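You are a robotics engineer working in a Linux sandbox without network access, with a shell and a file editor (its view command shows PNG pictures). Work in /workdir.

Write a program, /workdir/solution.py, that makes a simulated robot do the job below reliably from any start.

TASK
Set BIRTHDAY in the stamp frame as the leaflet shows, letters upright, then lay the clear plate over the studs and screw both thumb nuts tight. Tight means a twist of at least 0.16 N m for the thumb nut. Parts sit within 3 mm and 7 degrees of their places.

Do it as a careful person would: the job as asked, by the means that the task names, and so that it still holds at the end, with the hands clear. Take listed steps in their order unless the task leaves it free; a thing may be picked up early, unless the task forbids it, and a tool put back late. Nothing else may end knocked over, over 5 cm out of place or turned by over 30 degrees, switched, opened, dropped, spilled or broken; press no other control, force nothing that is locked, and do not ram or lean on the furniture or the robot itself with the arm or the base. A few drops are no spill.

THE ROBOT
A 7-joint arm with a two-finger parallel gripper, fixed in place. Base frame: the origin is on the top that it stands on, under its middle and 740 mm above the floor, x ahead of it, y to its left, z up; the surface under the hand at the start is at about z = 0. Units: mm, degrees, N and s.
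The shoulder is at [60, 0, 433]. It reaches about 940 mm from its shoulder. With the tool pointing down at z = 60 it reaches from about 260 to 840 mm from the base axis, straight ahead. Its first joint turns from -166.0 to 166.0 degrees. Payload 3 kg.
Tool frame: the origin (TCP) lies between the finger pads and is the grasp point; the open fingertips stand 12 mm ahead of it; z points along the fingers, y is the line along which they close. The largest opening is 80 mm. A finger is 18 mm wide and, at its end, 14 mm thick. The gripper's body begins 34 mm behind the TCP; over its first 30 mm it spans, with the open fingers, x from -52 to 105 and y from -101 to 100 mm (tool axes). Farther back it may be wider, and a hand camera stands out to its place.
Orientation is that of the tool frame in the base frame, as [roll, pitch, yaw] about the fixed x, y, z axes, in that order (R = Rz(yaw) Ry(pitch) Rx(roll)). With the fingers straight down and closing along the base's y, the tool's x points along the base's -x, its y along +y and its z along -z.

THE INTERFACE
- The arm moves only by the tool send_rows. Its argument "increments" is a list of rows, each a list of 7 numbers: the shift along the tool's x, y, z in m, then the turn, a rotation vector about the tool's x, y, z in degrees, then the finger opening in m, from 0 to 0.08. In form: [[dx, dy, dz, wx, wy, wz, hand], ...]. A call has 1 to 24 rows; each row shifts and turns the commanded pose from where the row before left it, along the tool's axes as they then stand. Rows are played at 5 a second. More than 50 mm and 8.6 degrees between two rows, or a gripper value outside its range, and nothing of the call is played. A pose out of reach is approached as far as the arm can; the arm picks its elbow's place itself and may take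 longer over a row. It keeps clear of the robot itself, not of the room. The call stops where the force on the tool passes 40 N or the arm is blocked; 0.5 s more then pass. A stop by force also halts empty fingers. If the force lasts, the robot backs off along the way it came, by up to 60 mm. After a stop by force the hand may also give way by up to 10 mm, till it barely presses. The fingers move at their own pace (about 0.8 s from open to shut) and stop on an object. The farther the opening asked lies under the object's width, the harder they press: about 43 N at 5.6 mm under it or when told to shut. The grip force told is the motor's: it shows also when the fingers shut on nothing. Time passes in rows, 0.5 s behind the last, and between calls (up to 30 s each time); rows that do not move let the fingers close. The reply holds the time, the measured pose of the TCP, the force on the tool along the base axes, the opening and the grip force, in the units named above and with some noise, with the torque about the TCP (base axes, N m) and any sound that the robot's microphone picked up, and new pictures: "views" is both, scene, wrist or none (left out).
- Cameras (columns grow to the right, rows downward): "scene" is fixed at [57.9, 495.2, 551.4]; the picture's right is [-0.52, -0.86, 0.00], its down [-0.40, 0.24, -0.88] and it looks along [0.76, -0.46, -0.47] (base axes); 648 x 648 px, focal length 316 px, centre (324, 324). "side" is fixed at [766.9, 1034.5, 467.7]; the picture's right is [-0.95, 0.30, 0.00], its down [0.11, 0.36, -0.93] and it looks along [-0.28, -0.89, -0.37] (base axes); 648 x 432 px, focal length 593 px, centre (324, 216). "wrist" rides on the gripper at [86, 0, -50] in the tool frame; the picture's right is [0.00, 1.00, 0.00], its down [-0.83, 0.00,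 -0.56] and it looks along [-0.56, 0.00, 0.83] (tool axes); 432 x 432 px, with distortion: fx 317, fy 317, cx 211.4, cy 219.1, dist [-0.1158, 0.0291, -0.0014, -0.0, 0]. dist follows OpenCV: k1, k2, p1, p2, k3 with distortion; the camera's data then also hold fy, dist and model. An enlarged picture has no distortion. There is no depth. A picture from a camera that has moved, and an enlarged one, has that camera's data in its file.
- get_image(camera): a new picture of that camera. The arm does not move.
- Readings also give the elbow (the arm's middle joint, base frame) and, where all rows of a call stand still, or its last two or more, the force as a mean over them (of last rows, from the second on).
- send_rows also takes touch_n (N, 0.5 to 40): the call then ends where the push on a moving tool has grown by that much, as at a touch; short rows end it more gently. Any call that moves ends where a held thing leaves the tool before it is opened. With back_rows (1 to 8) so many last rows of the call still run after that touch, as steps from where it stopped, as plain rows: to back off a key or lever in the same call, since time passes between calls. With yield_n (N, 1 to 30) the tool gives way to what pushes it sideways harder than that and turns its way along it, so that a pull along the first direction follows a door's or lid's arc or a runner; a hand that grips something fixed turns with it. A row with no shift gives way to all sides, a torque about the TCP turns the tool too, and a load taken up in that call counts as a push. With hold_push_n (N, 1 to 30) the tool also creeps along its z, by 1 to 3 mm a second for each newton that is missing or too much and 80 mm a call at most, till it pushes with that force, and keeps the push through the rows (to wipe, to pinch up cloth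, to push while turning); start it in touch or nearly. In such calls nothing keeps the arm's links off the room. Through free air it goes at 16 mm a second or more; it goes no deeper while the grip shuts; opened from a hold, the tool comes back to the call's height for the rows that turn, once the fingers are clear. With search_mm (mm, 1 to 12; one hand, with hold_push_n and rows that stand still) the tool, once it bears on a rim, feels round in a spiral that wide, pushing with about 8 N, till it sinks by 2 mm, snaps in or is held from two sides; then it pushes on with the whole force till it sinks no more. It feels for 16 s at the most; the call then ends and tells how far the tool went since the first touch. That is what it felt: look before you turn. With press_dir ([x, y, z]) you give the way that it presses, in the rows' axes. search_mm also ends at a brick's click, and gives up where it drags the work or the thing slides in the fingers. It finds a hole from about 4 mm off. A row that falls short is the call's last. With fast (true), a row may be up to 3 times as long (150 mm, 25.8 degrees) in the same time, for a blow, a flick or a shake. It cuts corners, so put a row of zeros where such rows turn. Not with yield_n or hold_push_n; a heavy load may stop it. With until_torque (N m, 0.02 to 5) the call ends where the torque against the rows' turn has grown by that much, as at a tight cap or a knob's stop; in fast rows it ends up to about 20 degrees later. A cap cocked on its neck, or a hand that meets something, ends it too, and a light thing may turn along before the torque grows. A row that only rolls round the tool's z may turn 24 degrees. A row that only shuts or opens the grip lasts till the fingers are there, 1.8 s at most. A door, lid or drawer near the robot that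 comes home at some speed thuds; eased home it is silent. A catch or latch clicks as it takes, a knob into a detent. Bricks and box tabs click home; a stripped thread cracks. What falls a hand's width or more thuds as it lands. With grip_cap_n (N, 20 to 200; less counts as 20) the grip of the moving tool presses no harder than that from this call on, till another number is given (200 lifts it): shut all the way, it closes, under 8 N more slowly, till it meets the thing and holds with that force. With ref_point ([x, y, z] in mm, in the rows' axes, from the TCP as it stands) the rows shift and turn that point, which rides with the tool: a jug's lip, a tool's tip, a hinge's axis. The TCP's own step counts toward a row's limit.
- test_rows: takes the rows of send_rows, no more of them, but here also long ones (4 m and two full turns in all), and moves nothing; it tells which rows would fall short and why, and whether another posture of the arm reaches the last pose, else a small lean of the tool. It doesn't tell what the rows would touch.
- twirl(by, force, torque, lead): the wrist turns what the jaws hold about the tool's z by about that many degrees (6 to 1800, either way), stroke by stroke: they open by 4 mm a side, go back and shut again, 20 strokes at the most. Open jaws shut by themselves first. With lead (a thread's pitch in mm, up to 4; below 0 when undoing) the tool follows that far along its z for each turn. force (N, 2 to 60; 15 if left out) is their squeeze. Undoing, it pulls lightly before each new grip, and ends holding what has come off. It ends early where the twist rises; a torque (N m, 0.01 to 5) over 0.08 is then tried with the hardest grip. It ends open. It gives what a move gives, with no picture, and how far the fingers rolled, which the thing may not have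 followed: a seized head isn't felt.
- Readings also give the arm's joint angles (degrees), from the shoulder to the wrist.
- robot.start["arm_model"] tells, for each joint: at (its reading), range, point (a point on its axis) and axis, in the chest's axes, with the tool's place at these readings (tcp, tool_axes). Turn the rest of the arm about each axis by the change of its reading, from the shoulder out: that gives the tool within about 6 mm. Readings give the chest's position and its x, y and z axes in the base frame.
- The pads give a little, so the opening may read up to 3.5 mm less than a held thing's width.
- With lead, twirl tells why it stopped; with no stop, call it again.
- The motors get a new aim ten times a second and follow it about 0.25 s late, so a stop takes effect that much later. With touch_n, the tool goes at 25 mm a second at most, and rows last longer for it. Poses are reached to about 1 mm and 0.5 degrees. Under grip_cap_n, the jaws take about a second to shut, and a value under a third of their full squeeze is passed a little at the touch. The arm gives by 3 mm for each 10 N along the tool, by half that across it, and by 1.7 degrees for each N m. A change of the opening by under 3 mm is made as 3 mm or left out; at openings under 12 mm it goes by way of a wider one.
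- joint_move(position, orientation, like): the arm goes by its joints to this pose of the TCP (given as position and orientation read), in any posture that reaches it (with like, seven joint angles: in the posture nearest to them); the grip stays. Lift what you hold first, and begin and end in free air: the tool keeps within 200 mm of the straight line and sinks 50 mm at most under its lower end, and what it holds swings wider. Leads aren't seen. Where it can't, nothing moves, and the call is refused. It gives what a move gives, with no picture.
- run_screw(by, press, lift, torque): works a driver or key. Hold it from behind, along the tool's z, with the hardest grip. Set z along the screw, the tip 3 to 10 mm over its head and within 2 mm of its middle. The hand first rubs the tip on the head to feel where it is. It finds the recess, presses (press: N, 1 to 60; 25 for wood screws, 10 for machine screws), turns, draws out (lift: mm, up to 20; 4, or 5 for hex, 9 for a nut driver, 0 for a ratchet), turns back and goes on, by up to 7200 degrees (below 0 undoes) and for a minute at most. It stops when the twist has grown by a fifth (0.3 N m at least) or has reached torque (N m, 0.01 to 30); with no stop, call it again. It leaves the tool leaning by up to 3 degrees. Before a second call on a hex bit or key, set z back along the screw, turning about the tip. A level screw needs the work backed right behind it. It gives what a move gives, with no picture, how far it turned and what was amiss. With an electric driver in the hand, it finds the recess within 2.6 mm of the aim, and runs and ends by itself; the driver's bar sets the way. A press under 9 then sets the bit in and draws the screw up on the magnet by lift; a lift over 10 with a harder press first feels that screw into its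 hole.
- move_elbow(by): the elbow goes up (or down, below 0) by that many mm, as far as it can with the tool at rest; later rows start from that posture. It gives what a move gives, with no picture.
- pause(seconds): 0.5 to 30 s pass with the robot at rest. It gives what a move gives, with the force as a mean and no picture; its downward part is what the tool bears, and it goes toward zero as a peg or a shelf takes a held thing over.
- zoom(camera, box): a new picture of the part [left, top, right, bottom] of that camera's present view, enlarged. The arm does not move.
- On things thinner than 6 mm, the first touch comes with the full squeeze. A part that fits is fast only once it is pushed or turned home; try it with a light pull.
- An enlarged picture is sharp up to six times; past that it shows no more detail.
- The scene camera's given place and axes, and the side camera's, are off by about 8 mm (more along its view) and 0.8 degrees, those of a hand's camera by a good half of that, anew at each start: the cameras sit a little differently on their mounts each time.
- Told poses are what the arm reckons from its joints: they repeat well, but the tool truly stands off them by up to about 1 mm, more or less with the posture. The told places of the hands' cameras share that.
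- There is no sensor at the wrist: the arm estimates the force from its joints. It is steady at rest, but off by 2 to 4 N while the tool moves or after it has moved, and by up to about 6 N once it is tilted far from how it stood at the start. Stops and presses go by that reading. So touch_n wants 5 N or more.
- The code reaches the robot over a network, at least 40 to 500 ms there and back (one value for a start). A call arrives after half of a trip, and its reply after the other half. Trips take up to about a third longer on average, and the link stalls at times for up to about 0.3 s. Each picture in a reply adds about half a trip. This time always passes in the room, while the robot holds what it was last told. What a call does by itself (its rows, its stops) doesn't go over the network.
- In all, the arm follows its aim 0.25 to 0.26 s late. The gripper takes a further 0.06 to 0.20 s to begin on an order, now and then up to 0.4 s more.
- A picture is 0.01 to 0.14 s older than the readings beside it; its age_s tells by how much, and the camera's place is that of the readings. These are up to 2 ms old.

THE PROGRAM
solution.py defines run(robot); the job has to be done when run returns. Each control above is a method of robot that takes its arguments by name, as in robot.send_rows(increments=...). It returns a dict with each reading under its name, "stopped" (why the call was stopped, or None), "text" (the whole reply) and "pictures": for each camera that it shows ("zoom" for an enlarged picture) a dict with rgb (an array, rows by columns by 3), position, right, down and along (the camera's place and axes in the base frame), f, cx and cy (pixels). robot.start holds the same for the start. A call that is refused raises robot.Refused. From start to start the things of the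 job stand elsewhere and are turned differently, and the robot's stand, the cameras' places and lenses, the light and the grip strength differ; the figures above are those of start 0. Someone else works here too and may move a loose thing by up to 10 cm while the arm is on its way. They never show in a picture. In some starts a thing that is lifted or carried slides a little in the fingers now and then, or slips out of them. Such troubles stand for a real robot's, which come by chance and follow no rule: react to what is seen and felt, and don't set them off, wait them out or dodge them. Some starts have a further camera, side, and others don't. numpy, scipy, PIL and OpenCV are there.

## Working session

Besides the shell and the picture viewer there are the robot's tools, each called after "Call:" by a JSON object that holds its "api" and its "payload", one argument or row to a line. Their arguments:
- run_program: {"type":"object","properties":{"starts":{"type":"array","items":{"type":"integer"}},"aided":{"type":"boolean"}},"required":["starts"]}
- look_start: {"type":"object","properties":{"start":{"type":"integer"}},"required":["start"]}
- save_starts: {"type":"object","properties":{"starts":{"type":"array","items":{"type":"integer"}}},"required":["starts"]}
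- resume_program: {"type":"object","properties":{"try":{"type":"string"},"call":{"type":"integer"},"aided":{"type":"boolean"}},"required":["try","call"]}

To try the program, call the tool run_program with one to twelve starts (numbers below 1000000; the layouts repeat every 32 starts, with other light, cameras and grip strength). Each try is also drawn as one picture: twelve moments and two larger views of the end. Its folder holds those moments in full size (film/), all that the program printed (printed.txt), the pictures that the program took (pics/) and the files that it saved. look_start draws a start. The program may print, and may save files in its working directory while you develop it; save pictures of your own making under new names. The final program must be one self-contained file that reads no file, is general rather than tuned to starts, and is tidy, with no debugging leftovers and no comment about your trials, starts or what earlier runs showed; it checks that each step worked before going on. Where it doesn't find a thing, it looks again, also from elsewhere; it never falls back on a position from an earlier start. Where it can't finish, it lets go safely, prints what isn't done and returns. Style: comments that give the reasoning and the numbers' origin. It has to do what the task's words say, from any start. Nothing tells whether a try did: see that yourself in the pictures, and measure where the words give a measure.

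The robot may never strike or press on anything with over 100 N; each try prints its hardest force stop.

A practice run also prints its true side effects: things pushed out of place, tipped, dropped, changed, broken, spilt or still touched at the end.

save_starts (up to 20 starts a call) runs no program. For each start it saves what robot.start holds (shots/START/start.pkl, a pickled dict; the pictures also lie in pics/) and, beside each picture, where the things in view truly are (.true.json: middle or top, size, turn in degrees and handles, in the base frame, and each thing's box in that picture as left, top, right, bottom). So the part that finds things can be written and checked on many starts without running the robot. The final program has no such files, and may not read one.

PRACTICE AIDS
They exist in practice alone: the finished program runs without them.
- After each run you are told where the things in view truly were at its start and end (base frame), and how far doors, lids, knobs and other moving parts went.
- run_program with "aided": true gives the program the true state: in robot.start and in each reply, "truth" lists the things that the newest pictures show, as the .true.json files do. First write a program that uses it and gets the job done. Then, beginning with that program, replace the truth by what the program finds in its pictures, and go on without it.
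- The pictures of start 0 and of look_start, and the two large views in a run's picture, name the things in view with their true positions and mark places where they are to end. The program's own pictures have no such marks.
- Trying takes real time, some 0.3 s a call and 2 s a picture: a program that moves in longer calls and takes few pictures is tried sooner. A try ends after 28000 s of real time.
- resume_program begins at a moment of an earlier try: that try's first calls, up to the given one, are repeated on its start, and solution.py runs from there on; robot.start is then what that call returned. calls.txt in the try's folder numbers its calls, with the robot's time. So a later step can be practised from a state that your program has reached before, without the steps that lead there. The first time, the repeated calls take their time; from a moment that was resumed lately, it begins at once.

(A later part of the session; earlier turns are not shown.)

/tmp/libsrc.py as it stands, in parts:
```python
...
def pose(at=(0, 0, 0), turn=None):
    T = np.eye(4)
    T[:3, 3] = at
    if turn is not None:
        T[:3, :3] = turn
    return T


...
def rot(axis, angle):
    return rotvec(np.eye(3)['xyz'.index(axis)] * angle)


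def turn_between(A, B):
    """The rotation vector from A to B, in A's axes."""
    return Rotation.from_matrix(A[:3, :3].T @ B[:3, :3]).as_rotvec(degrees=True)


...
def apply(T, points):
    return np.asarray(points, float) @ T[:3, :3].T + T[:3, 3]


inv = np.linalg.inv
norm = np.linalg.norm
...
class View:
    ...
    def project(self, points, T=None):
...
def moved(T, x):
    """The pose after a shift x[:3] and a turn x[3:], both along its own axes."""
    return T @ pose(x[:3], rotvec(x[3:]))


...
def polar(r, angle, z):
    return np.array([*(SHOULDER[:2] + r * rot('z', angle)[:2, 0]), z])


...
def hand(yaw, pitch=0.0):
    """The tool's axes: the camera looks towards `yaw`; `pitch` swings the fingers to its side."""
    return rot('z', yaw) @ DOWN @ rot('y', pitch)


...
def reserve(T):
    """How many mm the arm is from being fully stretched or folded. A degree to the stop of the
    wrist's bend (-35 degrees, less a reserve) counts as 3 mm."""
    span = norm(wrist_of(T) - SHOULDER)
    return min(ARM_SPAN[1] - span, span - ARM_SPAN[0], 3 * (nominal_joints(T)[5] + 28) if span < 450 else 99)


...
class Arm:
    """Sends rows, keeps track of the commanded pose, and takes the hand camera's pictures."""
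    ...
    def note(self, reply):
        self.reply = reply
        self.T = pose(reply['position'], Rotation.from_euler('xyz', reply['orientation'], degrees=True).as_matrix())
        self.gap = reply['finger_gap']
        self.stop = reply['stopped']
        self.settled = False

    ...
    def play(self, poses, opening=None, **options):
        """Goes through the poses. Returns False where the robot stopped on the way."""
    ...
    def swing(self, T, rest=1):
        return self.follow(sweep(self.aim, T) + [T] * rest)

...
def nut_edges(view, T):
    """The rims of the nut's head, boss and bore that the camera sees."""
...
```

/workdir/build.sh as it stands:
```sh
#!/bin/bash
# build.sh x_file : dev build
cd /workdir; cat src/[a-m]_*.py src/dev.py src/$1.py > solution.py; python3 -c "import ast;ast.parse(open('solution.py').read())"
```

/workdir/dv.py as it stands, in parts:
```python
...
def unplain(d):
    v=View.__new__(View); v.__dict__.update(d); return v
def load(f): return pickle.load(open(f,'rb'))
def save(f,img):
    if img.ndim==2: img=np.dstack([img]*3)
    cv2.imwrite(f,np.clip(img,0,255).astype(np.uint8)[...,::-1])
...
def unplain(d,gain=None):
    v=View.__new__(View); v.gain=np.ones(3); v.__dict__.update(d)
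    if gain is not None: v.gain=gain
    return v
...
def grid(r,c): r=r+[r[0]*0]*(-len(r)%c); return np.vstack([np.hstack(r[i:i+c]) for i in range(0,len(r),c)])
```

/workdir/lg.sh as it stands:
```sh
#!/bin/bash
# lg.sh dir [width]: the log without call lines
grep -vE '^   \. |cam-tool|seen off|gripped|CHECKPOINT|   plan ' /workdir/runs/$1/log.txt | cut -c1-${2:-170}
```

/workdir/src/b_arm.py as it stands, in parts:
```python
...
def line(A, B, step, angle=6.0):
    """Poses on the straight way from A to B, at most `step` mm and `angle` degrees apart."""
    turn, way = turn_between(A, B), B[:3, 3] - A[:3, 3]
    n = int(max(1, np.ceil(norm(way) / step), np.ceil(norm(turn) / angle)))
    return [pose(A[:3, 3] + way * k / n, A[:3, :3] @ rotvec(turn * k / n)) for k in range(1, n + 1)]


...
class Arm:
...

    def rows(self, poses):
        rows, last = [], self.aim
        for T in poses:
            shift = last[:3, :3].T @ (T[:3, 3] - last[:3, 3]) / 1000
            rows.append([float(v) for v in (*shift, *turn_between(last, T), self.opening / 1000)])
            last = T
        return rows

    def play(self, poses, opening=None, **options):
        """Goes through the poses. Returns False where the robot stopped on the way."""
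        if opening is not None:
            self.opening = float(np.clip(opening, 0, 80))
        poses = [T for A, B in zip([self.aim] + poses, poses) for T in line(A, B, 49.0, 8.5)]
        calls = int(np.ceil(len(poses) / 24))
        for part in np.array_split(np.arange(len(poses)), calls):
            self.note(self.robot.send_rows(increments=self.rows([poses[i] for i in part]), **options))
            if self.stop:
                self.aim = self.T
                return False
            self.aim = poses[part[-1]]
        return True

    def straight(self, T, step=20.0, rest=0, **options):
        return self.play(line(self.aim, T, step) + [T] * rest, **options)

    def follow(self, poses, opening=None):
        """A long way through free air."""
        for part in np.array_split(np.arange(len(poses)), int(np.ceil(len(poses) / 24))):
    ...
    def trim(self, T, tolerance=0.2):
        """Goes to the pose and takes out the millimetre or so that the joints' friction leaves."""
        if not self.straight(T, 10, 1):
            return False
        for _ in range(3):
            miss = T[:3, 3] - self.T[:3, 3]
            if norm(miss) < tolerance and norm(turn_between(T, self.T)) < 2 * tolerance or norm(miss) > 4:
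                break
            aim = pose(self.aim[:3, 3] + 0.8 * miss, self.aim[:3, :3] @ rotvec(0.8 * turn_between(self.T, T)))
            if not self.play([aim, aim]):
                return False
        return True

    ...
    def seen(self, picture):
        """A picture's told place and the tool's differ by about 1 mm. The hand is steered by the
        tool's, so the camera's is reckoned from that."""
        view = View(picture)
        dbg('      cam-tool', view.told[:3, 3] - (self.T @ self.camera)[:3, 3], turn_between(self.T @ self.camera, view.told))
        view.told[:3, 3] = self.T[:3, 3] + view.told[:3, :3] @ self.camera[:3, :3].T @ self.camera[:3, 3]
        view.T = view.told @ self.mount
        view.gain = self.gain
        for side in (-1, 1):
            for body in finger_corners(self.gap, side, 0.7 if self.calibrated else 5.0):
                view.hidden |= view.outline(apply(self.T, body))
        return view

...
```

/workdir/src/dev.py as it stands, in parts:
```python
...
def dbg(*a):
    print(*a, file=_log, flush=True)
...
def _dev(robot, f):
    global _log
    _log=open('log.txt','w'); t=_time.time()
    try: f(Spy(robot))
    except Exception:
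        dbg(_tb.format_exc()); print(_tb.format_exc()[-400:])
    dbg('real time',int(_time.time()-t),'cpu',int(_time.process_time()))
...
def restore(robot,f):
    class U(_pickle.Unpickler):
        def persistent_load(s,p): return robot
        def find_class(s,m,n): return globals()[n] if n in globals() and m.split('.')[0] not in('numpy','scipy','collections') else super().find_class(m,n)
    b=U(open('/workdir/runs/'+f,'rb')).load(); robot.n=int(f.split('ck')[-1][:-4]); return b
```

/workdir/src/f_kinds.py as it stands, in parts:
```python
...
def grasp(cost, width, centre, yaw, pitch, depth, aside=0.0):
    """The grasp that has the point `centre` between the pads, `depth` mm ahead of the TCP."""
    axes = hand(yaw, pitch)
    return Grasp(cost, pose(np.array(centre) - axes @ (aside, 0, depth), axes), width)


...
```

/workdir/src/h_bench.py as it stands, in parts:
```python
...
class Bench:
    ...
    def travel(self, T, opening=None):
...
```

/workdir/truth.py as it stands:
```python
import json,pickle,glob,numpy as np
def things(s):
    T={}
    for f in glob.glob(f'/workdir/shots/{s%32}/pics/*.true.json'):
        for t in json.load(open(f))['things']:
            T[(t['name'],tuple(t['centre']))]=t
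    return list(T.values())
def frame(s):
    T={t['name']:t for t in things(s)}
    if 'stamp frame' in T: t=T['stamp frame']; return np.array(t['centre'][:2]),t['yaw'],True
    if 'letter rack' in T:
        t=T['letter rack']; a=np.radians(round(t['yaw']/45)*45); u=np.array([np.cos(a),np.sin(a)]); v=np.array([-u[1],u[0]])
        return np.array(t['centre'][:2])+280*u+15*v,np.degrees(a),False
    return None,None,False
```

```bash
cd /workdir && grep -v cam-tool runs/021_start10/log.txt | awk '/STROKES span/{c++} c==1' | sed -n '1,14p;88,125p' | cut -c1-215 | sed 's/send_ //'
```

```text
STROKES span 90 lean 25 tool in part [-3.8   0.    3.16] opening 35 cost 1.7 cpu 5
   . 361 22  t628.0 p[607.8, 608.9, 91.1] o[179.8, 25.0, -90.2] F[-2.2, 1.0, -2.1] Mz0.0 g34.8/0.0 q[48, 74, -4, 54, 35, 37, -67]  
   . 362 4  t629.7 p[606.8, 608.5, 69.0] o[179.8, 25.0, -90.3] F[0.3, 0.5, -1.2] Mz0.16 g34.8/0.1 q[48, 77, -4, 51, 35, 37, -67]  
   . 363 2  t631.1 p[608.0, 608.8, 70.3] o[179.8, 25.0, -90.3] F[0.4, 0.2, -1.6] Mz0.03 g34.8/0.0 q[48, 77, -4, 51, 35, 37, -67]  
   . 364 2  t632.4 p[608.1, 608.8, 69.2] o[179.8, 25.0, -90.3] F[-1.2, 0.4, -1.1] Mz0.05 g34.8/0.0 q[48, 78, -4, 50, 35, 37, -67]  
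   . 365 2  t633.8 p[607.4, 608.8, 69.6] o[-179.7, 25.1, -90.0] F[-0.5, 0.9, -0.2] Mz0.06 g34.8/0.1 q[48, 77, -4, 51, 35, 36, -67]  
   . 366 1 {'grip_cap_n': 20} t636.0 p[607.3, 609.0, 69.8] o[-179.7, 25.1, -90.0] F[-0.6, 0.8, -0.1] Mz0.07 g21.8/17.2 q[48, 77, -4, 51, 35, 36, -67]  
   . 367 12  t639.4 p[602.5, 613.2, 70.2] o[179.8, 24.7, 179.6] F[-5.6, 2.8, 0.2] Mz0.04 g21.8/17.9 q[72, 88, -46, 47, 35, 41, 49]  
   . 368 pause 0 {'seconds': 0.5} t640.9 p[602.6, 613.2, 70.2] o[179.8, 24.7, 179.6] F[-5.2, 3.0, 0.0] Mz0.04 g21.8/17.2 q[72, 88, -46, 47, 35, 41, 49]  
   . 369 1  t642.2 p[603.5, 612.0, 69.6] o[179.8, 24.7, 179.5] F[-1.4, 1.4, 0.4] Mz0.03 g34.8/0.1 q[72, 88, -46, 47, 35, 41, 49]  
   . 370 pause 0 {'seconds': 0.5} t643.7 p[603.3, 612.1, 69.6] o[179.8, 24.7, 179.6] F[-1.4, 1.4, 0.4] Mz0.02 g34.8/0.2 q[72, 88, -46, 47, 35, 41, 48]  
   . 371 1  t644.9 p[603.4, 612.1, 69.6] o[179.8, 24.7, 179.6] F[-1.4, 1.4, 0.4] Mz0.03 g34.8/0.1 q[72, 88, -46, 47, 35, 41, 48]  
   stroke left 5.55 twist 0.01 [21.8, 21.8] [-1.4, 1.4, 0.4]
   . 372 13  t649.2 p[606.5, 608.5, 69.0] o[179.8, 25.1, -90.3] F[0.0, 0.5, 0.4] Mz0.08 g34.8/0.0 q[48, 77, -3, 51, 34, 36, -67]  
   . 439 13  t777.2 p[603.5, 604.4, 68.3] o[180.0, 24.9, -90.0] F[-0.6, 0.7, -1.8] Mz-0.09 g34.8/0.0 q[37, 76, 14, 56, 9, 31, -58]  
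   . 440 2  t778.5 p[603.3, 604.4, 68.0] o[180.0, 24.9, -90.3] F[-0.9, 1.0, -2.0] Mz-0.08 g34.8/0.0 q[37, 76, 14, 56, 9, 31, -57]  
   . 441 1 {'grip_cap_n': 20} t780.3 p[605.4, 604.1, 68.7] o[179.8, 25.1, -90.6] F[2.0, 2.8, 1.0] Mz-0.09 g21.6/18.7 q[37, 76, 14, 56, 9, 31, -57]  
   . 442 12  t783.7 p[597.5, 611.6, 69.7] o[179.7, 24.9, 179.9] F[-1.4, 7.9, -0.2] Mz-0.11 g21.6/18.4 q[70, 83, -36, 51, 21, 37, 52]  
   . 443 pause 0 {'seconds': 0.5} t785.1 p[597.6, 611.6, 69.8] o[179.6, 24.9, 179.9] F[-1.6, 7.3, 0.0] Mz-0.11 g21.6/19.2 q[70, 83, -36, 51, 21, 37, 52]  
   . 444 1  t786.9 p[597.4, 611.7, 69.7] o[179.6, 25.0, 179.8] F[0.5, 1.7, -1.5] Mz-0.16 g35.6/0.1 q[70, 83, -36, 51, 21, 37, 53]  
   . 445 pause 0 {'seconds': 0.5} t788.3 p[597.4, 611.8, 69.7] o[179.6, 25.0, 179.8] F[0.5, 1.7, -1.5] Mz-0.17 g35.6/0.2 q[70, 83, -36, 51, 21, 37, 53]  
   . 446 1  t789.5 p[597.4, 611.8, 69.7] o[179.6, 25.0, 179.8] F[0.5, 1.6, -1.5] Mz-0.18 g35.6/0.0 q[70, 83, -36, 51, 21, 37, 53]  
   stroke left 3.55 twist 0.00 [21.6, 21.6] [0.5, 1.6, -1.5]
   . 447 13  t793.0 p[602.2, 603.5, 67.7] o[179.9, 25.0, -90.0] F[0.6, 0.3, -0.5] Mz0.04 g35.6/0.1 q[36, 76, 16, 57, 7, 31, -57]  
   . 448 2  t794.4 p[603.1, 603.6, 67.5] o[179.8, 25.1, -90.2] F[0.8, 1.2, 0.2] Mz0.15 g35.6/0.0 q[36, 76, 16, 56, 7, 31, -57]  
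   . 449 1 {'grip_cap_n': 20} t796.2 p[604.8, 603.5, 68.6] o[179.8, 25.2, -90.5] F[1.4, 0.4, 0.3] Mz-0.13 g21.6/18.3 q[36, 76, 16, 56, 7, 31, -57]  
   . 450 12  t799.5 p[597.2, 610.8, 69.6] o[179.3, 24.9, 179.8] F[0.1, 7.1, 2.5] Mz-0.11 g21.6/17.7 q[70, 82, -35, 53, 21, 36, 52]  
   . 451 pause 0 {'seconds': 0.5} t801.0 p[597.3, 610.8, 69.6] o[179.3, 24.9, 179.8] F[-0.2, 7.0, 2.5] Mz-0.1 g21.6/18.8 q[70, 82, -35, 53, 21, 36, 52]  
   . 452 1  t802.9 p[597.2, 610.9, 69.5] o[179.3, 24.9, 179.8] F[-0.8, 0.9, 1.5] Mz-0.18 g34.6/0.1 q[70, 82, -35, 53, 21, 36, 52]  
   . 453 pause 0 {'seconds': 0.5} t804.4 p[597.2, 610.9, 69.6] o[179.3, 24.9, 179.8] F[-0.8, 1.0, 1.5] Mz-0.17 g34.6/0.2 q[70, 82, -35, 53, 21, 36, 52]  
   . 454 1  t805.5 p[597.2, 610.9, 69.6] o[179.3, 24.9, 179.8] F[-0.8, 0.9, 1.5] Mz-0.18 g34.6/0.1 q[70, 82, -35, 53, 21, 36, 52]  
   stroke left 3.30 twist 0.01 [21.6, 21.6] [-0.8, 0.9, 1.5]
   . 455 13  t809.1 p[602.3, 602.9, 66.9] o[179.8, 24.9, -90.3] F[0.2, 2.3, -0.5] Mz-0.04 g34.6/0.0 q[36, 76, 16, 57, 6, 31, -56]  
   . 456 2  t810.4 p[602.5, 603.2, 67.3] o[179.8, 25.0, -90.5] F[0.4, 1.6, -0.3] Mz-0.04 g34.6/0.0 q[36, 76, 16, 57, 6, 31, -56]  
   . 457 1 {'grip_cap_n': 20} t812.9 p[604.8, 603.2, 68.7] o[179.9, 25.2, -90.4] F[1.0, -1.2, 1.5] Mz0.0 g21.6/17.0 q[36, 76, 16, 56, 6, 31, -56]  
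   . 458 12  t816.2 p[597.3, 610.6, 69.8] o[179.6, 25.1, 179.6] F[-3.1, 6.2, 1.4] Mz0.01 g21.6/17.1 q[70, 83, -35, 52, 20, 37, 53]  
   . 459 pause 0 {'seconds': 0.5} t817.6 p[597.3, 610.6, 69.8] o[179.6, 25.1, 179.6] F[-2.7, 6.2, 1.3] Mz-0.02 g21.6/17.1 q[70, 82, -35, 52, 20, 36, 53]  
   . 460 1  t819.4 p[597.3, 610.6, 69.7] o[179.6, 25.1, 179.6] F[-2.2, 0.6, -1.2] Mz-0.05 g34.6/0.2 q[70, 83, -35, 52, 19, 36, 53]  
   . 461 pause 0 {'seconds': 0.5} t820.8 p[597.2, 610.7, 69.8] o[179.6, 25.1, 179.6] F[-2.2, 0.6, -1.2] Mz-0.05 g34.6/0.2 q[70, 83, -35, 52, 19, 36, 53]  
   . 462 1  t822.0 p[597.2, 610.7, 69.8] o[179.6, 25.1, 179.6] F[-2.2, 0.6, -1.2] Mz-0.05 g34.6/0.1 q[70, 83, -35, 52, 19, 36, 53]  
   stroke left 3.05 twist -0.03 [21.6, 21.6] [-2.2, 0.6, -1.2]
   . 463 13  t825.7 p[602.0, 602.6, 67.2] o[179.5, 25.0, -90.4] F[-1.8, 2.6, -0.8] Mz-0.03 g34.6/0.0 q[35, 76, 17, 57, 5, 31, -56]  
   . 464 2  t827.0 p[601.9, 602.8, 67.2] o[179.5, 25.0, -90.6] F[-1.8, 2.7, -0.8] Mz-0.02 g34.6/0.0 q[35, 76, 17, 57, 5, 31, -56]  
   . 465 1 {'grip_cap_n': 20} t829.1 p[604.2, 602.6, 68.6] o[-179.9, 25.3, -90.3] F[2.4, 2.7, 1.5] Mz-0.13 g21.6/17.1 q[35, 76, 17, 57, 5, 30, -56]  
   . 466 12  t832.4 p[596.8, 609.9, 69.6] o[179.6, 25.0, 179.9] F[0.7, 6.6, 1.1] Mz0.03 g21.6/17.4 q[70, 82, -35, 53, 19, 36, 53]  
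   . 467 pause 0 {'seconds': 0.5} t833.8 p[596.9, 609.9, 69.6] o[179.6, 25.1, 179.9] F[0.4, 6.6, 1.0] Mz0.03 g21.6/17.3 q[70, 82, -35, 53, 19, 36, 53]  
   . 468 1  t835.6 p[596.8, 610.0, 69.4] o[179.6, 25.1, 179.9] F[-0.9, -0.8, -0.5] Mz-0.07 g34.6/0.1 q[70, 82, -35, 53, 19, 36, 53]  
   . 469 pause 0 {'seconds': 0.5} t837.0 p[596.8, 610.1, 69.5] o[179.6, 25.1, 179.9] F[-0.9, -0.8, -0.5] Mz-0.07 g34.6/0.2 q[70, 82, -35, 53, 19, 36, 53]  
   . 470 1  t838.2 p[596.8, 610.1, 69.5] o[179.6, 25.1, 179.9] F[-0.9, -0.8, -0.5] Mz-0.08 g34.6/0.1 q[70, 82, -35, 53, 19, 36, 53]  
   stroke left 2.80 twist 0.02 [21.6, 21.6] [-0.9, -0.8, -0.5]
   . 471 13  t841.8 p[602.0, 602.1, 67.2] o[179.7, 24.9, -90.1] F[0.2, 1.3, 0.2] Mz-0.01 g34.6/0.2 q[35, 76, 17, 57, 4, 31, -56]  
   . 472 2  t843.2 p[601.9, 602.2, 67.0] o[179.6, 24.9, -90.3] F[0.3, 1.6, 0.6] Mz-0.07 g34.6/0.1 q[35, 76, 17, 57, 4, 31, -56]  
```

View /workdir/runs/021_start10/film.png

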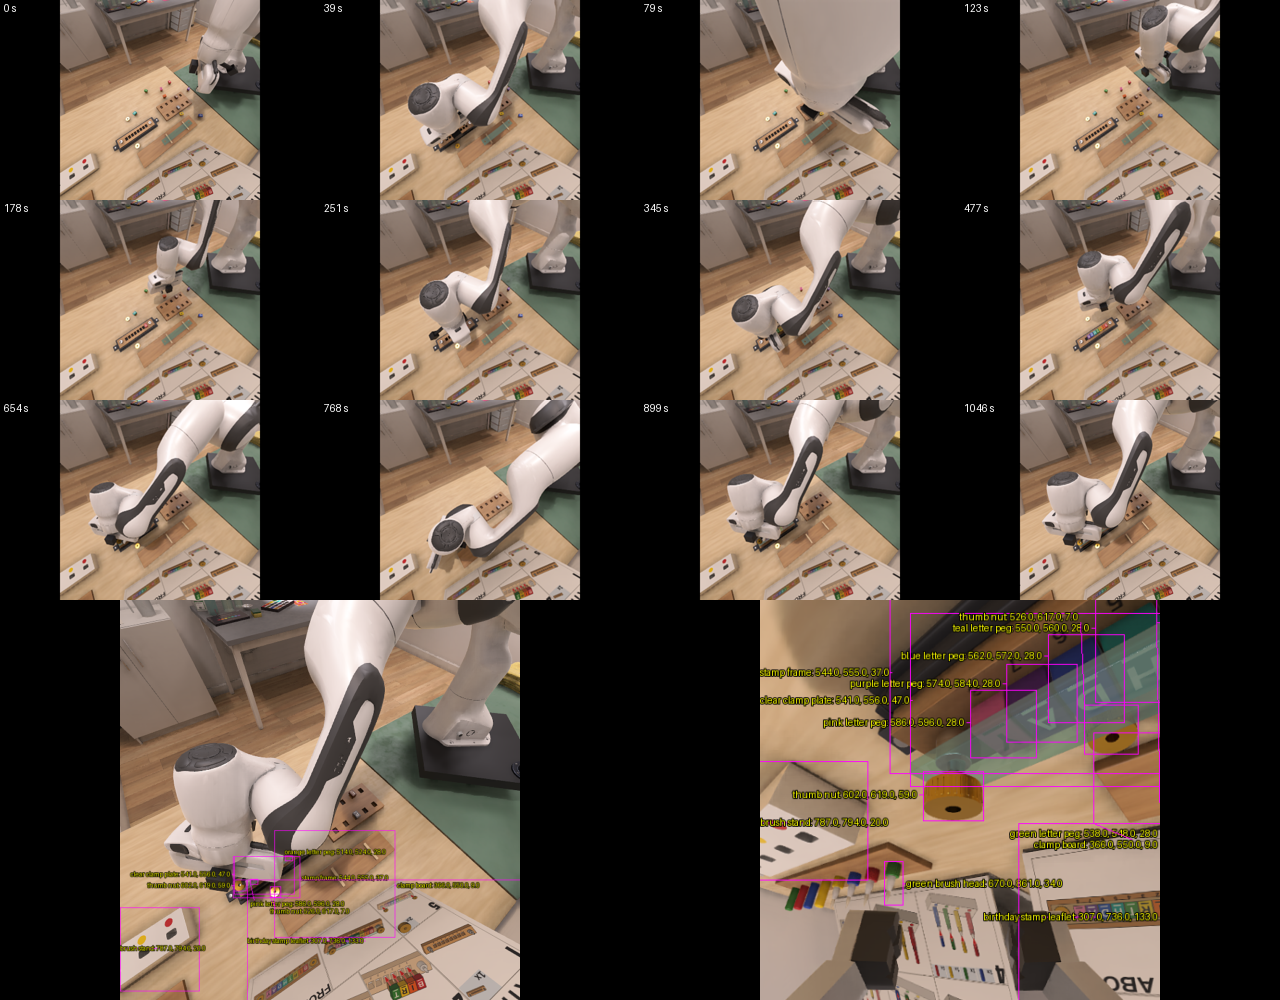

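```bash
cd /workdir && grep CHECKP runs/021_start10/log.txt; cat > src/x_t.py <<'EOF'

def job(robot):
    b=restore(robot,CK); arm=b.arm
    for r,p in ((822,25),(780,25),(700,25),(822,35)):
        c=polar(r,48,110)
        tools=[pose(c,rot('z',90-a))@grasp(0,23,(0,0,-5),0,p,9).tool for a in np.arange(0,91,7.5)]
        b.travel(tools[0]); dbg('CASE',r,p,'reserve',[int(reserve(T)) for T in tools[::3]])
        for k in range(4):
            arm.play(tools[1:]); m=arm.T[:3,3]-arm.aim[:3,3]
            if k==0 and r==822 and p==25: dbg(arm.reply['text'])
            arm.play(tools[::-1]); dbg('DRIFT',m,arm.T[:3,3]-arm.aim[:3,3],turn_between(arm.aim,arm.T))
        arm.aim=arm.T
CK='016_start10/ck284.pkl'
def run(robot): _dev(robot,job)
EOF
./build.sh x_t
```

```text
CHECKPOINT 305 plate
```

Call:
{"api": "resume_program", "payload": {
  "try": "runs/016_start10",
  "call": 284
}}

```text
start 10: the program ran to its end; ended at 623 s after 39 calls; force stops 0; side effects: none; picture: runs/022_start10/film.png
truly, at the start (base frame, mm): teal letter peg middle [590.0, 449.0, 17.0], turned 151.0 degrees; red letter peg middle [414.0, 167.0, 17.0], turned -141.0 degrees; pink letter peg middle [464.0, 240.0, 17.0], turned -158.0 degrees; green letter peg middle [566.0, 274.0, 17.0], turned -101.0 degrees; purple letter peg middle [273.0, 207.0, 17.0], turned -22.0 degrees; yellow letter peg middle [312.0, 404.0, 17.0], turned -66.0 degrees; orange letter peg middle [432.0, 295.0, 17.0], turned 125.0 degrees; blue letter peg middle [200.0, 396.0, 17.0], turned -86.0 degrees; clear clamp plate middle [327.0, 511.0, 21.0], turned 45.0 degrees; thumb nut middle [526.0, 617.0, 7.0], turned -115.0 degrees; thumb nut middle [626.0, 487.0, 7.0], turned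 85.0 degrees; grey letter peg middle [335.0, 368.0, 23.0], turned 45.0 degrees; brown letter peg middle [354.0, 293.0, 23.0], turned 45.0 degrees; letter rack middle [359.0, 345.0, 9.0], turned 45.0 degrees; clamp board middle [366.0, 550.0, 9.0], turned 45.0 degrees; stamp frame middle [546.0, 553.0, 34.0], turned 45.0 degrees
truly, at the end (base frame, mm): teal letter peg middle [552.0, 559.0, 25.0], turned 45.0 degrees; red letter peg middle [504.0, 511.0, 25.0], turned 45.0 degrees; pink letter peg middle [588.0, 595.0, 25.0], turned 44.0 degrees; green letter peg middle [540.0, 547.0, 25.0], turned 45.0 degrees; purple letter peg middle [576.0, 583.0, 25.0], turned 45.0 degrees; yellow letter peg middle [528.0, 535.0, 25.0], turned 45.0 degrees; orange letter peg middle [516.0, 523.0, 25.0], turned 45.0 degrees; blue letter peg middle [564.0, 571.0, 25.0], turned 44.0 degrees; clear clamp plate middle [327.0, 511.0, 21.0], turned 45.0 degrees; thumb nut middle [526.0, 617.0, 7.0], turned -115.0 degrees; thumb nut middle [626.0, 487.0, 7.0], turned 85.0 degrees; stamp frame middle [546.0, 553.0, 34.0], turned 45.0 degrees; clamp board middle [366.0, 550.0, 9.0], turned 45.0 degrees; grey letter peg middle [335.0, 368.0, 23.0], turned 45.0 degrees; letter rack middle [359.0, 345.0, 9.0], turned 45.0 degrees; brown letter peg middle [354.0, 293.0, 23.0], turned 45.0 degrees
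```

```bash
cd /workdir && ./lg.sh 022_start10 300
```

```text
   fell short [-63.53 -71.77  -0.06] [-0.17  0.4  -0.27]
CASE 822 25 reserve [-103, -121, -126, -118, -96]
clock: 503.9
position: [546.5, 542.7, 113.0]
orientation: [-179.6, -24.5, -90.8]
wrist_force: [-3.5, 0.8, -0.1]
moment: [0.25, -0.18, -0.04]
finger_gap: 34.3
finger_force: 0.2
joint angles: [58.9, 85.3, -25.1, 26.2, 10.3, 89.6, -39.0]
elbow: [256.1, 257.0, 384.0]
out of reach, approached as far as the arm can: row 1 (row 1: the arm is stretched; short by 1.0 mm and 7.0 degrees)
joints allow a turn about the tool's z of: [160.0, -170.0]
chest position: [-0.0, -0.0, 433.2]
chest axes: [[1.0, 0.0, 0.0], [0.0, 1.0, 0.0], [0.0, 0.0, 1.0]]
DRIFT [-67.33 -68.17  -0.16] [-68.03 -74.97   1.14] [ 38.19   0.24 -80.99]
DRIFT [-68.73 -68.57  -0.06] [-69.33 -74.57   0.34] [ 38.38   0.18 -80.88]
DRIFT [-69.13 -67.37   0.54] [-69.43 -74.87   0.44] [ 38.38  -0.2  -81.09]
DRIFT [-69.83 -67.37   0.14] [-70.73 -73.97   0.74] [ 38.46   0.33 -81.02]
   fell short [-36.72 -42.26   0.34] [0.56 0.2  0.09]
CASE 780 25 reserve [-62, -80, -85, -76, -55]
DRIFT [-41.03 -39.55   0.14] [-42.12 -46.46  -0.16] [ 37.42  -0.08 -80.42]
DRIFT [-41.63 -38.65   0.84] [-42.52 -46.26   0.04] [ 37.33  -0.6  -80.1 ]
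DRIFT [-42.73 -38.25   0.44] [-42.42 -46.06   0.14] [ 37.29  -0.6  -80.01]
DRIFT [-42.83 -37.85   0.24] [-42.92 -45.46   0.44] [ 37.23  -0.31 -80.22]
CASE 700 25 reserve [16, 0, -5, 2, 23]
DRIFT [-0.09  0.2  -0.56] [ 0.21 -0.1  -0.06] [-0.12  0.   -0.18]
DRIFT [1.11 0.9  0.24] [ 0.71  1.5  -0.26] [-0.36 -0.1  -0.09]
DRIFT [ 0.81  1.6  -0.46] [ 0.91  1.8  -0.56] [ 0.04  0.1  -0.09]
DRIFT [ 1.31  1.2  -0.56] [ 1.91  2.5  -0.36] [-0.07  0.1  -0.27]
   fell short [-86.03 -96.93   0.03] [ 0.23  0.3  -0.33]
CASE 822 35 reserve [-135, -160, -167, -155, -126]
DRIFT [-91.79 -93.07   0.23] [ -92.63 -102.33   -0.07] [ 51.32  -0.03 -72.68]
DRIFT [-93.19 -91.27   0.13] [ -93.43 -101.93    0.53] [ 51.3    0.19 -72.5 ]
DRIFT [-93.19 -90.57   0.43] [ -93.93 -100.83    0.13] [ 51.5   -0.08 -72.57]
DRIFT [-93.69 -91.27   0.53] [ -95.13 -100.23    0.43] [ 51.39  -0.46 -72.84]
real time 81 cpu 0
```

```bash
cd /workdir && grep -c "out of reach" runs/01[3-9]_*/log.txt runs/021*/log.txt | grep -v ':0'; grep -h -o "out of reach.*" runs/01[3-9]_*/log.txt | cut -c1-170 | head; cat > src/x_t.py <<'EOF'

def job(robot):
    arm=Arm(robot); arm.swing(pose(polar(450,0,300),hand(0)))
    for row in ([4e-5,0,0,0,0,0],[6e-5,0,0,0,0,0],[0,0,0,0,0,0.04],[0,0,0,0,0,0.004],[0,0,0,0,0,0.006]):
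        A=arm.T
        for k in range(10): arm.note(robot.send_rows(increments=[row+[0.08]]*24))
        dbg('ROW',row,(inv(A)@arm.T)[:3,3],turn_between(A,arm.T))
    r=robot.send_rows(increments=[[-0.04,0,0,0,0,0,0.08]]*24); dbg(list(r.keys())); dbg(r['text'])
    dbg(robot.start['arm_model'])
def run(robot): _dev(robot,job)
EOF
./build.sh x_t
```

```text
runs/013_start13/log.txt:1
runs/013_start19/log.txt:1
runs/013_start2/log.txt:4
runs/013_start21/log.txt:3
runs/013_start26/log.txt:3
runs/013_start7/log.txt:3
runs/013_start9/log.txt:1
runs/014_start19/log.txt:1
runs/014_start20/log.txt:1
runs/014_start21/log.txt:2
runs/014_start5/log.txt:2
runs/015_start0/log.txt:3
runs/015_start19/log.txt:1
runs/015_start20/log.txt:2
runs/015_start22/log.txt:3
runs/015_start5/log.txt:2
runs/016_start0/log.txt:3
runs/016_start10/log.txt:1
runs/016_start13/log.txt:1
runs/021_start10/log.txt:14
out of reach, approached as far as the arm can: row 1']
out of reach, approached as far as the arm can: row 1']
out of reach, approached as far as the arm can: row 1']
out of reach, approached as far as the arm can: row 1']
out of reach, approached as far as the arm can: row 1']
out of reach, approached as far as the arm can: row 1']
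out of reach, approached as far as the arm can: row 1']
out of reach, approached as far as the arm can: row 1']
out of reach, approached as far as the arm can: row 1']
out of reach, approached as far as the arm can: row 1']
```

Call:
{"api": "run_program", "payload": {
  "starts": [12]
}}

```text
start 12: the program ran to its end; ended at 283 s after 53 calls; force stops 0; side effects: none; picture: runs/023_start12/film.png
truly, at the start (base frame, mm): teal letter peg middle [382.0, -387.0, 17.0], turned -108.0 degrees; red letter peg middle [427.0, -354.0, 17.0], turned -161.0 degrees; pink letter peg middle [257.0, -241.0, 17.0], turned -109.0 degrees; green letter peg middle [60.0, -664.0, 17.0], turned 113.0 degrees; purple letter peg middle [216.0, -306.0, 17.0], turned -145.0 degrees; yellow letter peg middle [262.0, -341.0, 17.0], turned 129.0 degrees; orange letter peg middle [107.0, -190.0, 17.0], turned 24.0 degrees; blue letter peg middle [71.0, -435.0, 17.0], turned 80.0 degrees; clear clamp plate middle [61.0, -540.0, 21.0], turned 135.0 degrees; thumb nut middle [-44.0, -399.0, 16.0], turned -4.0 degrees; thumb nut middle [19.0, -407.0, 7.0], turned -146.0 degrees; birthday stamp leaflet middle [-162.0, -536.0, 133.0], turned 134.0 degrees; stamp frame middle [12.0, -302.0, 34.0], turned 135.0 degrees; clamp board middle [22.0, -501.0, 9.0], turned 135.0 degrees; green brush head middle [-295.0, -178.0, 34.0], turned -45.0 degrees; red brush head middle [-329.0, -145.0, 34.0], turned -45.0 degrees
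truly, at the end (base frame, mm): teal letter peg middle [382.0, -387.0, 17.0], turned -108.0 degrees; red letter peg middle [427.0, -354.0, 17.0], turned -161.0 degrees; pink letter peg middle [257.0, -241.0, 17.0], turned -109.0 degrees; green letter peg middle [60.0, -664.0, 17.0], turned 113.0 degrees; purple letter peg middle [216.0, -306.0, 17.0], turned -145.0 degrees; yellow letter peg middle [262.0, -341.0, 17.0], turned 129.0 degrees; orange letter peg middle [107.0, -190.0, 17.0], turned 24.0 degrees; blue letter peg middle [71.0, -435.0, 17.0], turned 80.0 degrees; clear clamp plate middle [61.0, -540.0, 21.0], turned 135.0 degrees; thumb nut middle [-44.0, -399.0, 16.0], turned -4.0 degrees; thumb nut middle [19.0, -407.0, 7.0], turned -146.0 degrees
```

```bash
cd /workdir && ./lg.sh 023_start12 1500
```

```text
ROW [4e-05, 0, 0, 0, 0, 0] [-0.1  0.  -0.1] [0. 0. 0.]
ROW [6e-05, 0, 0, 0, 0, 0] [23.8 -0.5  0.3] [-0.   0.   0.1]
ROW [0, 0, 0, 0, 0, 0.04] [ 0.1  0.1 -0.1] [0.  0.  9.4]
ROW [0, 0, 0, 0, 0, 0.004] [-0.1   0.02 -0.1 ] [0. 0. 0.]
ROW [0, 0, 0, 0, 0, 0.006] [0.2  0.58 0.3 ] [0.  0.  2.5]
['stopped', 'text', 'clock', 'position', 'orientation', 'wrist_force', 'moment', 'finger_gap', 'finger_force', 'joint angles', 'elbow', 'out of reach, approached as far as the arm can', "joints allow a turn about the tool's z of", 'chest position', 'chest axes', 'pictures']
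clock: 283.2
position: [858.8, -80.1, 299.7]
orientation: [-179.9, 0.0, 168.0]
wrist_force: [-1.5, 1.3, 1.4]
moment: [-0.18, 0.02, -0.11]
finger_gap: 79.9
finger_force: 0.1
joint angles: [-15.2, 72.3, 36.9, 26.6, -35.1, 86.1, 12.5]
elbow: [383.1, -35.9, 466.1]
out of reach, approached as far as the arm can: row 10 (row 10: the arm is stretched; short by 19.0 mm and 0.0 degrees)
joints allow a turn about the tool's z of: [110.0, -220.0]
chest position: [-0.1, -0.1, 432.8]
chest axes: [[1.0, 0.0001, 0.0], [-0.0001, 1.0, 0.0], [0.0, 0.0, 1.0]]
{'at': [-113.66, -6.69, -1.11, 155.81, -0.13, 30.98, -114.59], 'range': [[-164.0, 164.0], [-99.0, 99.0], [-164.0, 164.0], [6.0, 174.0], [-164.0, 164.0], [-33.0, 179.0], [-209.0, 119.0]], 'point': [[60.0, 0.0, 0.0], [60.0, 0.0, 0.0], [74.8, 33.7, 313.9], [40.4, -40.7, 323.5], [-71.2, -284.2, 36.2], [-71.2, -284.2, 36.2], [-107.7, -364.0, -70.9]], 'axis': [[0.0, 0.0, 1.0], [0.9159, -0.4013, 0.0], [0.0467, 0.1067, 0.9932], [0.908, -0.4189, 0.0023], [-0.2132, -0.4668, -0.8583], [0.9089, -0.4171, 0.0011], [0.0018, 0.0013, -1.0]], 'slides': [False, False, False, False, False, False, False], 'tcp': [-107.5, -363.9, -170.9], 'tool_axes': [[-1.0, 0.0012, -0.0018], [0.0012, 1.0, 0.0013], [0.0018, 0.0013, -1.0]]}
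real time 160 cpu 0
```

```bash
cd /workdir
python3 - <<'EOF'
p='/workdir/src/b_arm.py'; s=open(p).read()
a=s.index('    def rows(self, poses):'); b=s.index('    def straight(self')
s=s[:a]+'''    def rows(self, poses):
        """The rows to these poses, and the pose they end at. The robot rounds a row to 0.1 mm and
        0.01 degrees, so each row makes up for the rounding of those before it."""
        rows, last = [], self.aim
        for T in poses:
            shift, turn = np.round((inv(last) @ T)[:3, 3], 1), np.round(turn_between(last, T), 2)
            rows.append([float(v) for v in (*shift / 1000, *turn, self.opening / 1000)])
            last = moved(last, np.r_[shift, turn])
        return rows, last

    def play(self, poses, opening=None, **options):
        """Goes through the poses. Returns False where the robot stopped on the way."""
        if opening is not None:
            self.opening = float(np.clip(opening, 0, 80))
        poses = [T for A, B in zip([self.aim] + poses, poses) for T in line(A, B, 49.0, 8.5)]
        calls = int(np.ceil(len(poses) / 24))
        for part in np.array_split(np.arange(len(poses)), calls):
            rows, self.aim = self.rows([poses[i] for i in part])
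            self.note(self.robot.send_rows(increments=rows, **options))
            if not self.stop and any(key.startswith('out of reach') for key in self.reply):
                self.stop = 'a pose was out of reach'
            if self.stop:
                self.aim = self.T
                return False
        return True

'''+s[b:]
s=s.replace('''            if norm(miss) < tolerance and norm(turn_between(T, self.T)) < 2 * tolerance or norm(miss) > 4:
                break
''','''            if norm(miss) < tolerance and norm(turn_between(T, self.T)) < 2 * tolerance:
                break
            if norm(miss) > 4:
                self.stop = 'it stays %.0f mm off its aim' % norm(miss)
                self.aim = self.T
                return False
''')
s=s.replace('''        dbg('      cam-tool', view.told[:3, 3] - (self.T @ self.camera)[:3, 3], turn_between(self.T @ self.camera, view.told))
''','')
open(p,'w').write(s)
EOF
cat > /tmp/v1.py <<'EOF'
from dv import *
ims=[]
for f in sorted(glob.glob('runs/021_start10/held*.pkl'))[:3]+sorted(glob.glob('runs/017_start0/held*.pkl'))[1:]:
    name,v,tool,held,fit,gap=load(f); v=unplain(v); im=v.rgb.copy()
    if 'nut' in name:
        for T,c in ((held,(0,255,0)),(fit,(255,0,0))):
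            for p in v.project(apply(tool@T,nut_edges(v,tool@T)[:,0])): cv2.circle(im,tuple((p*8).astype(int).tolist()),10,c,-1,cv2.LINE_AA,3)
        ims.append(im); print(f,gap)
save('pics/m.jpg',grid(ims,3))
EOF
python3 /tmp/v1.py
```

```text
runs/021_start10/held316.pkl 22.9
runs/021_start10/held319.pkl 22.9
runs/017_start0/held329.pkl 23.0
```

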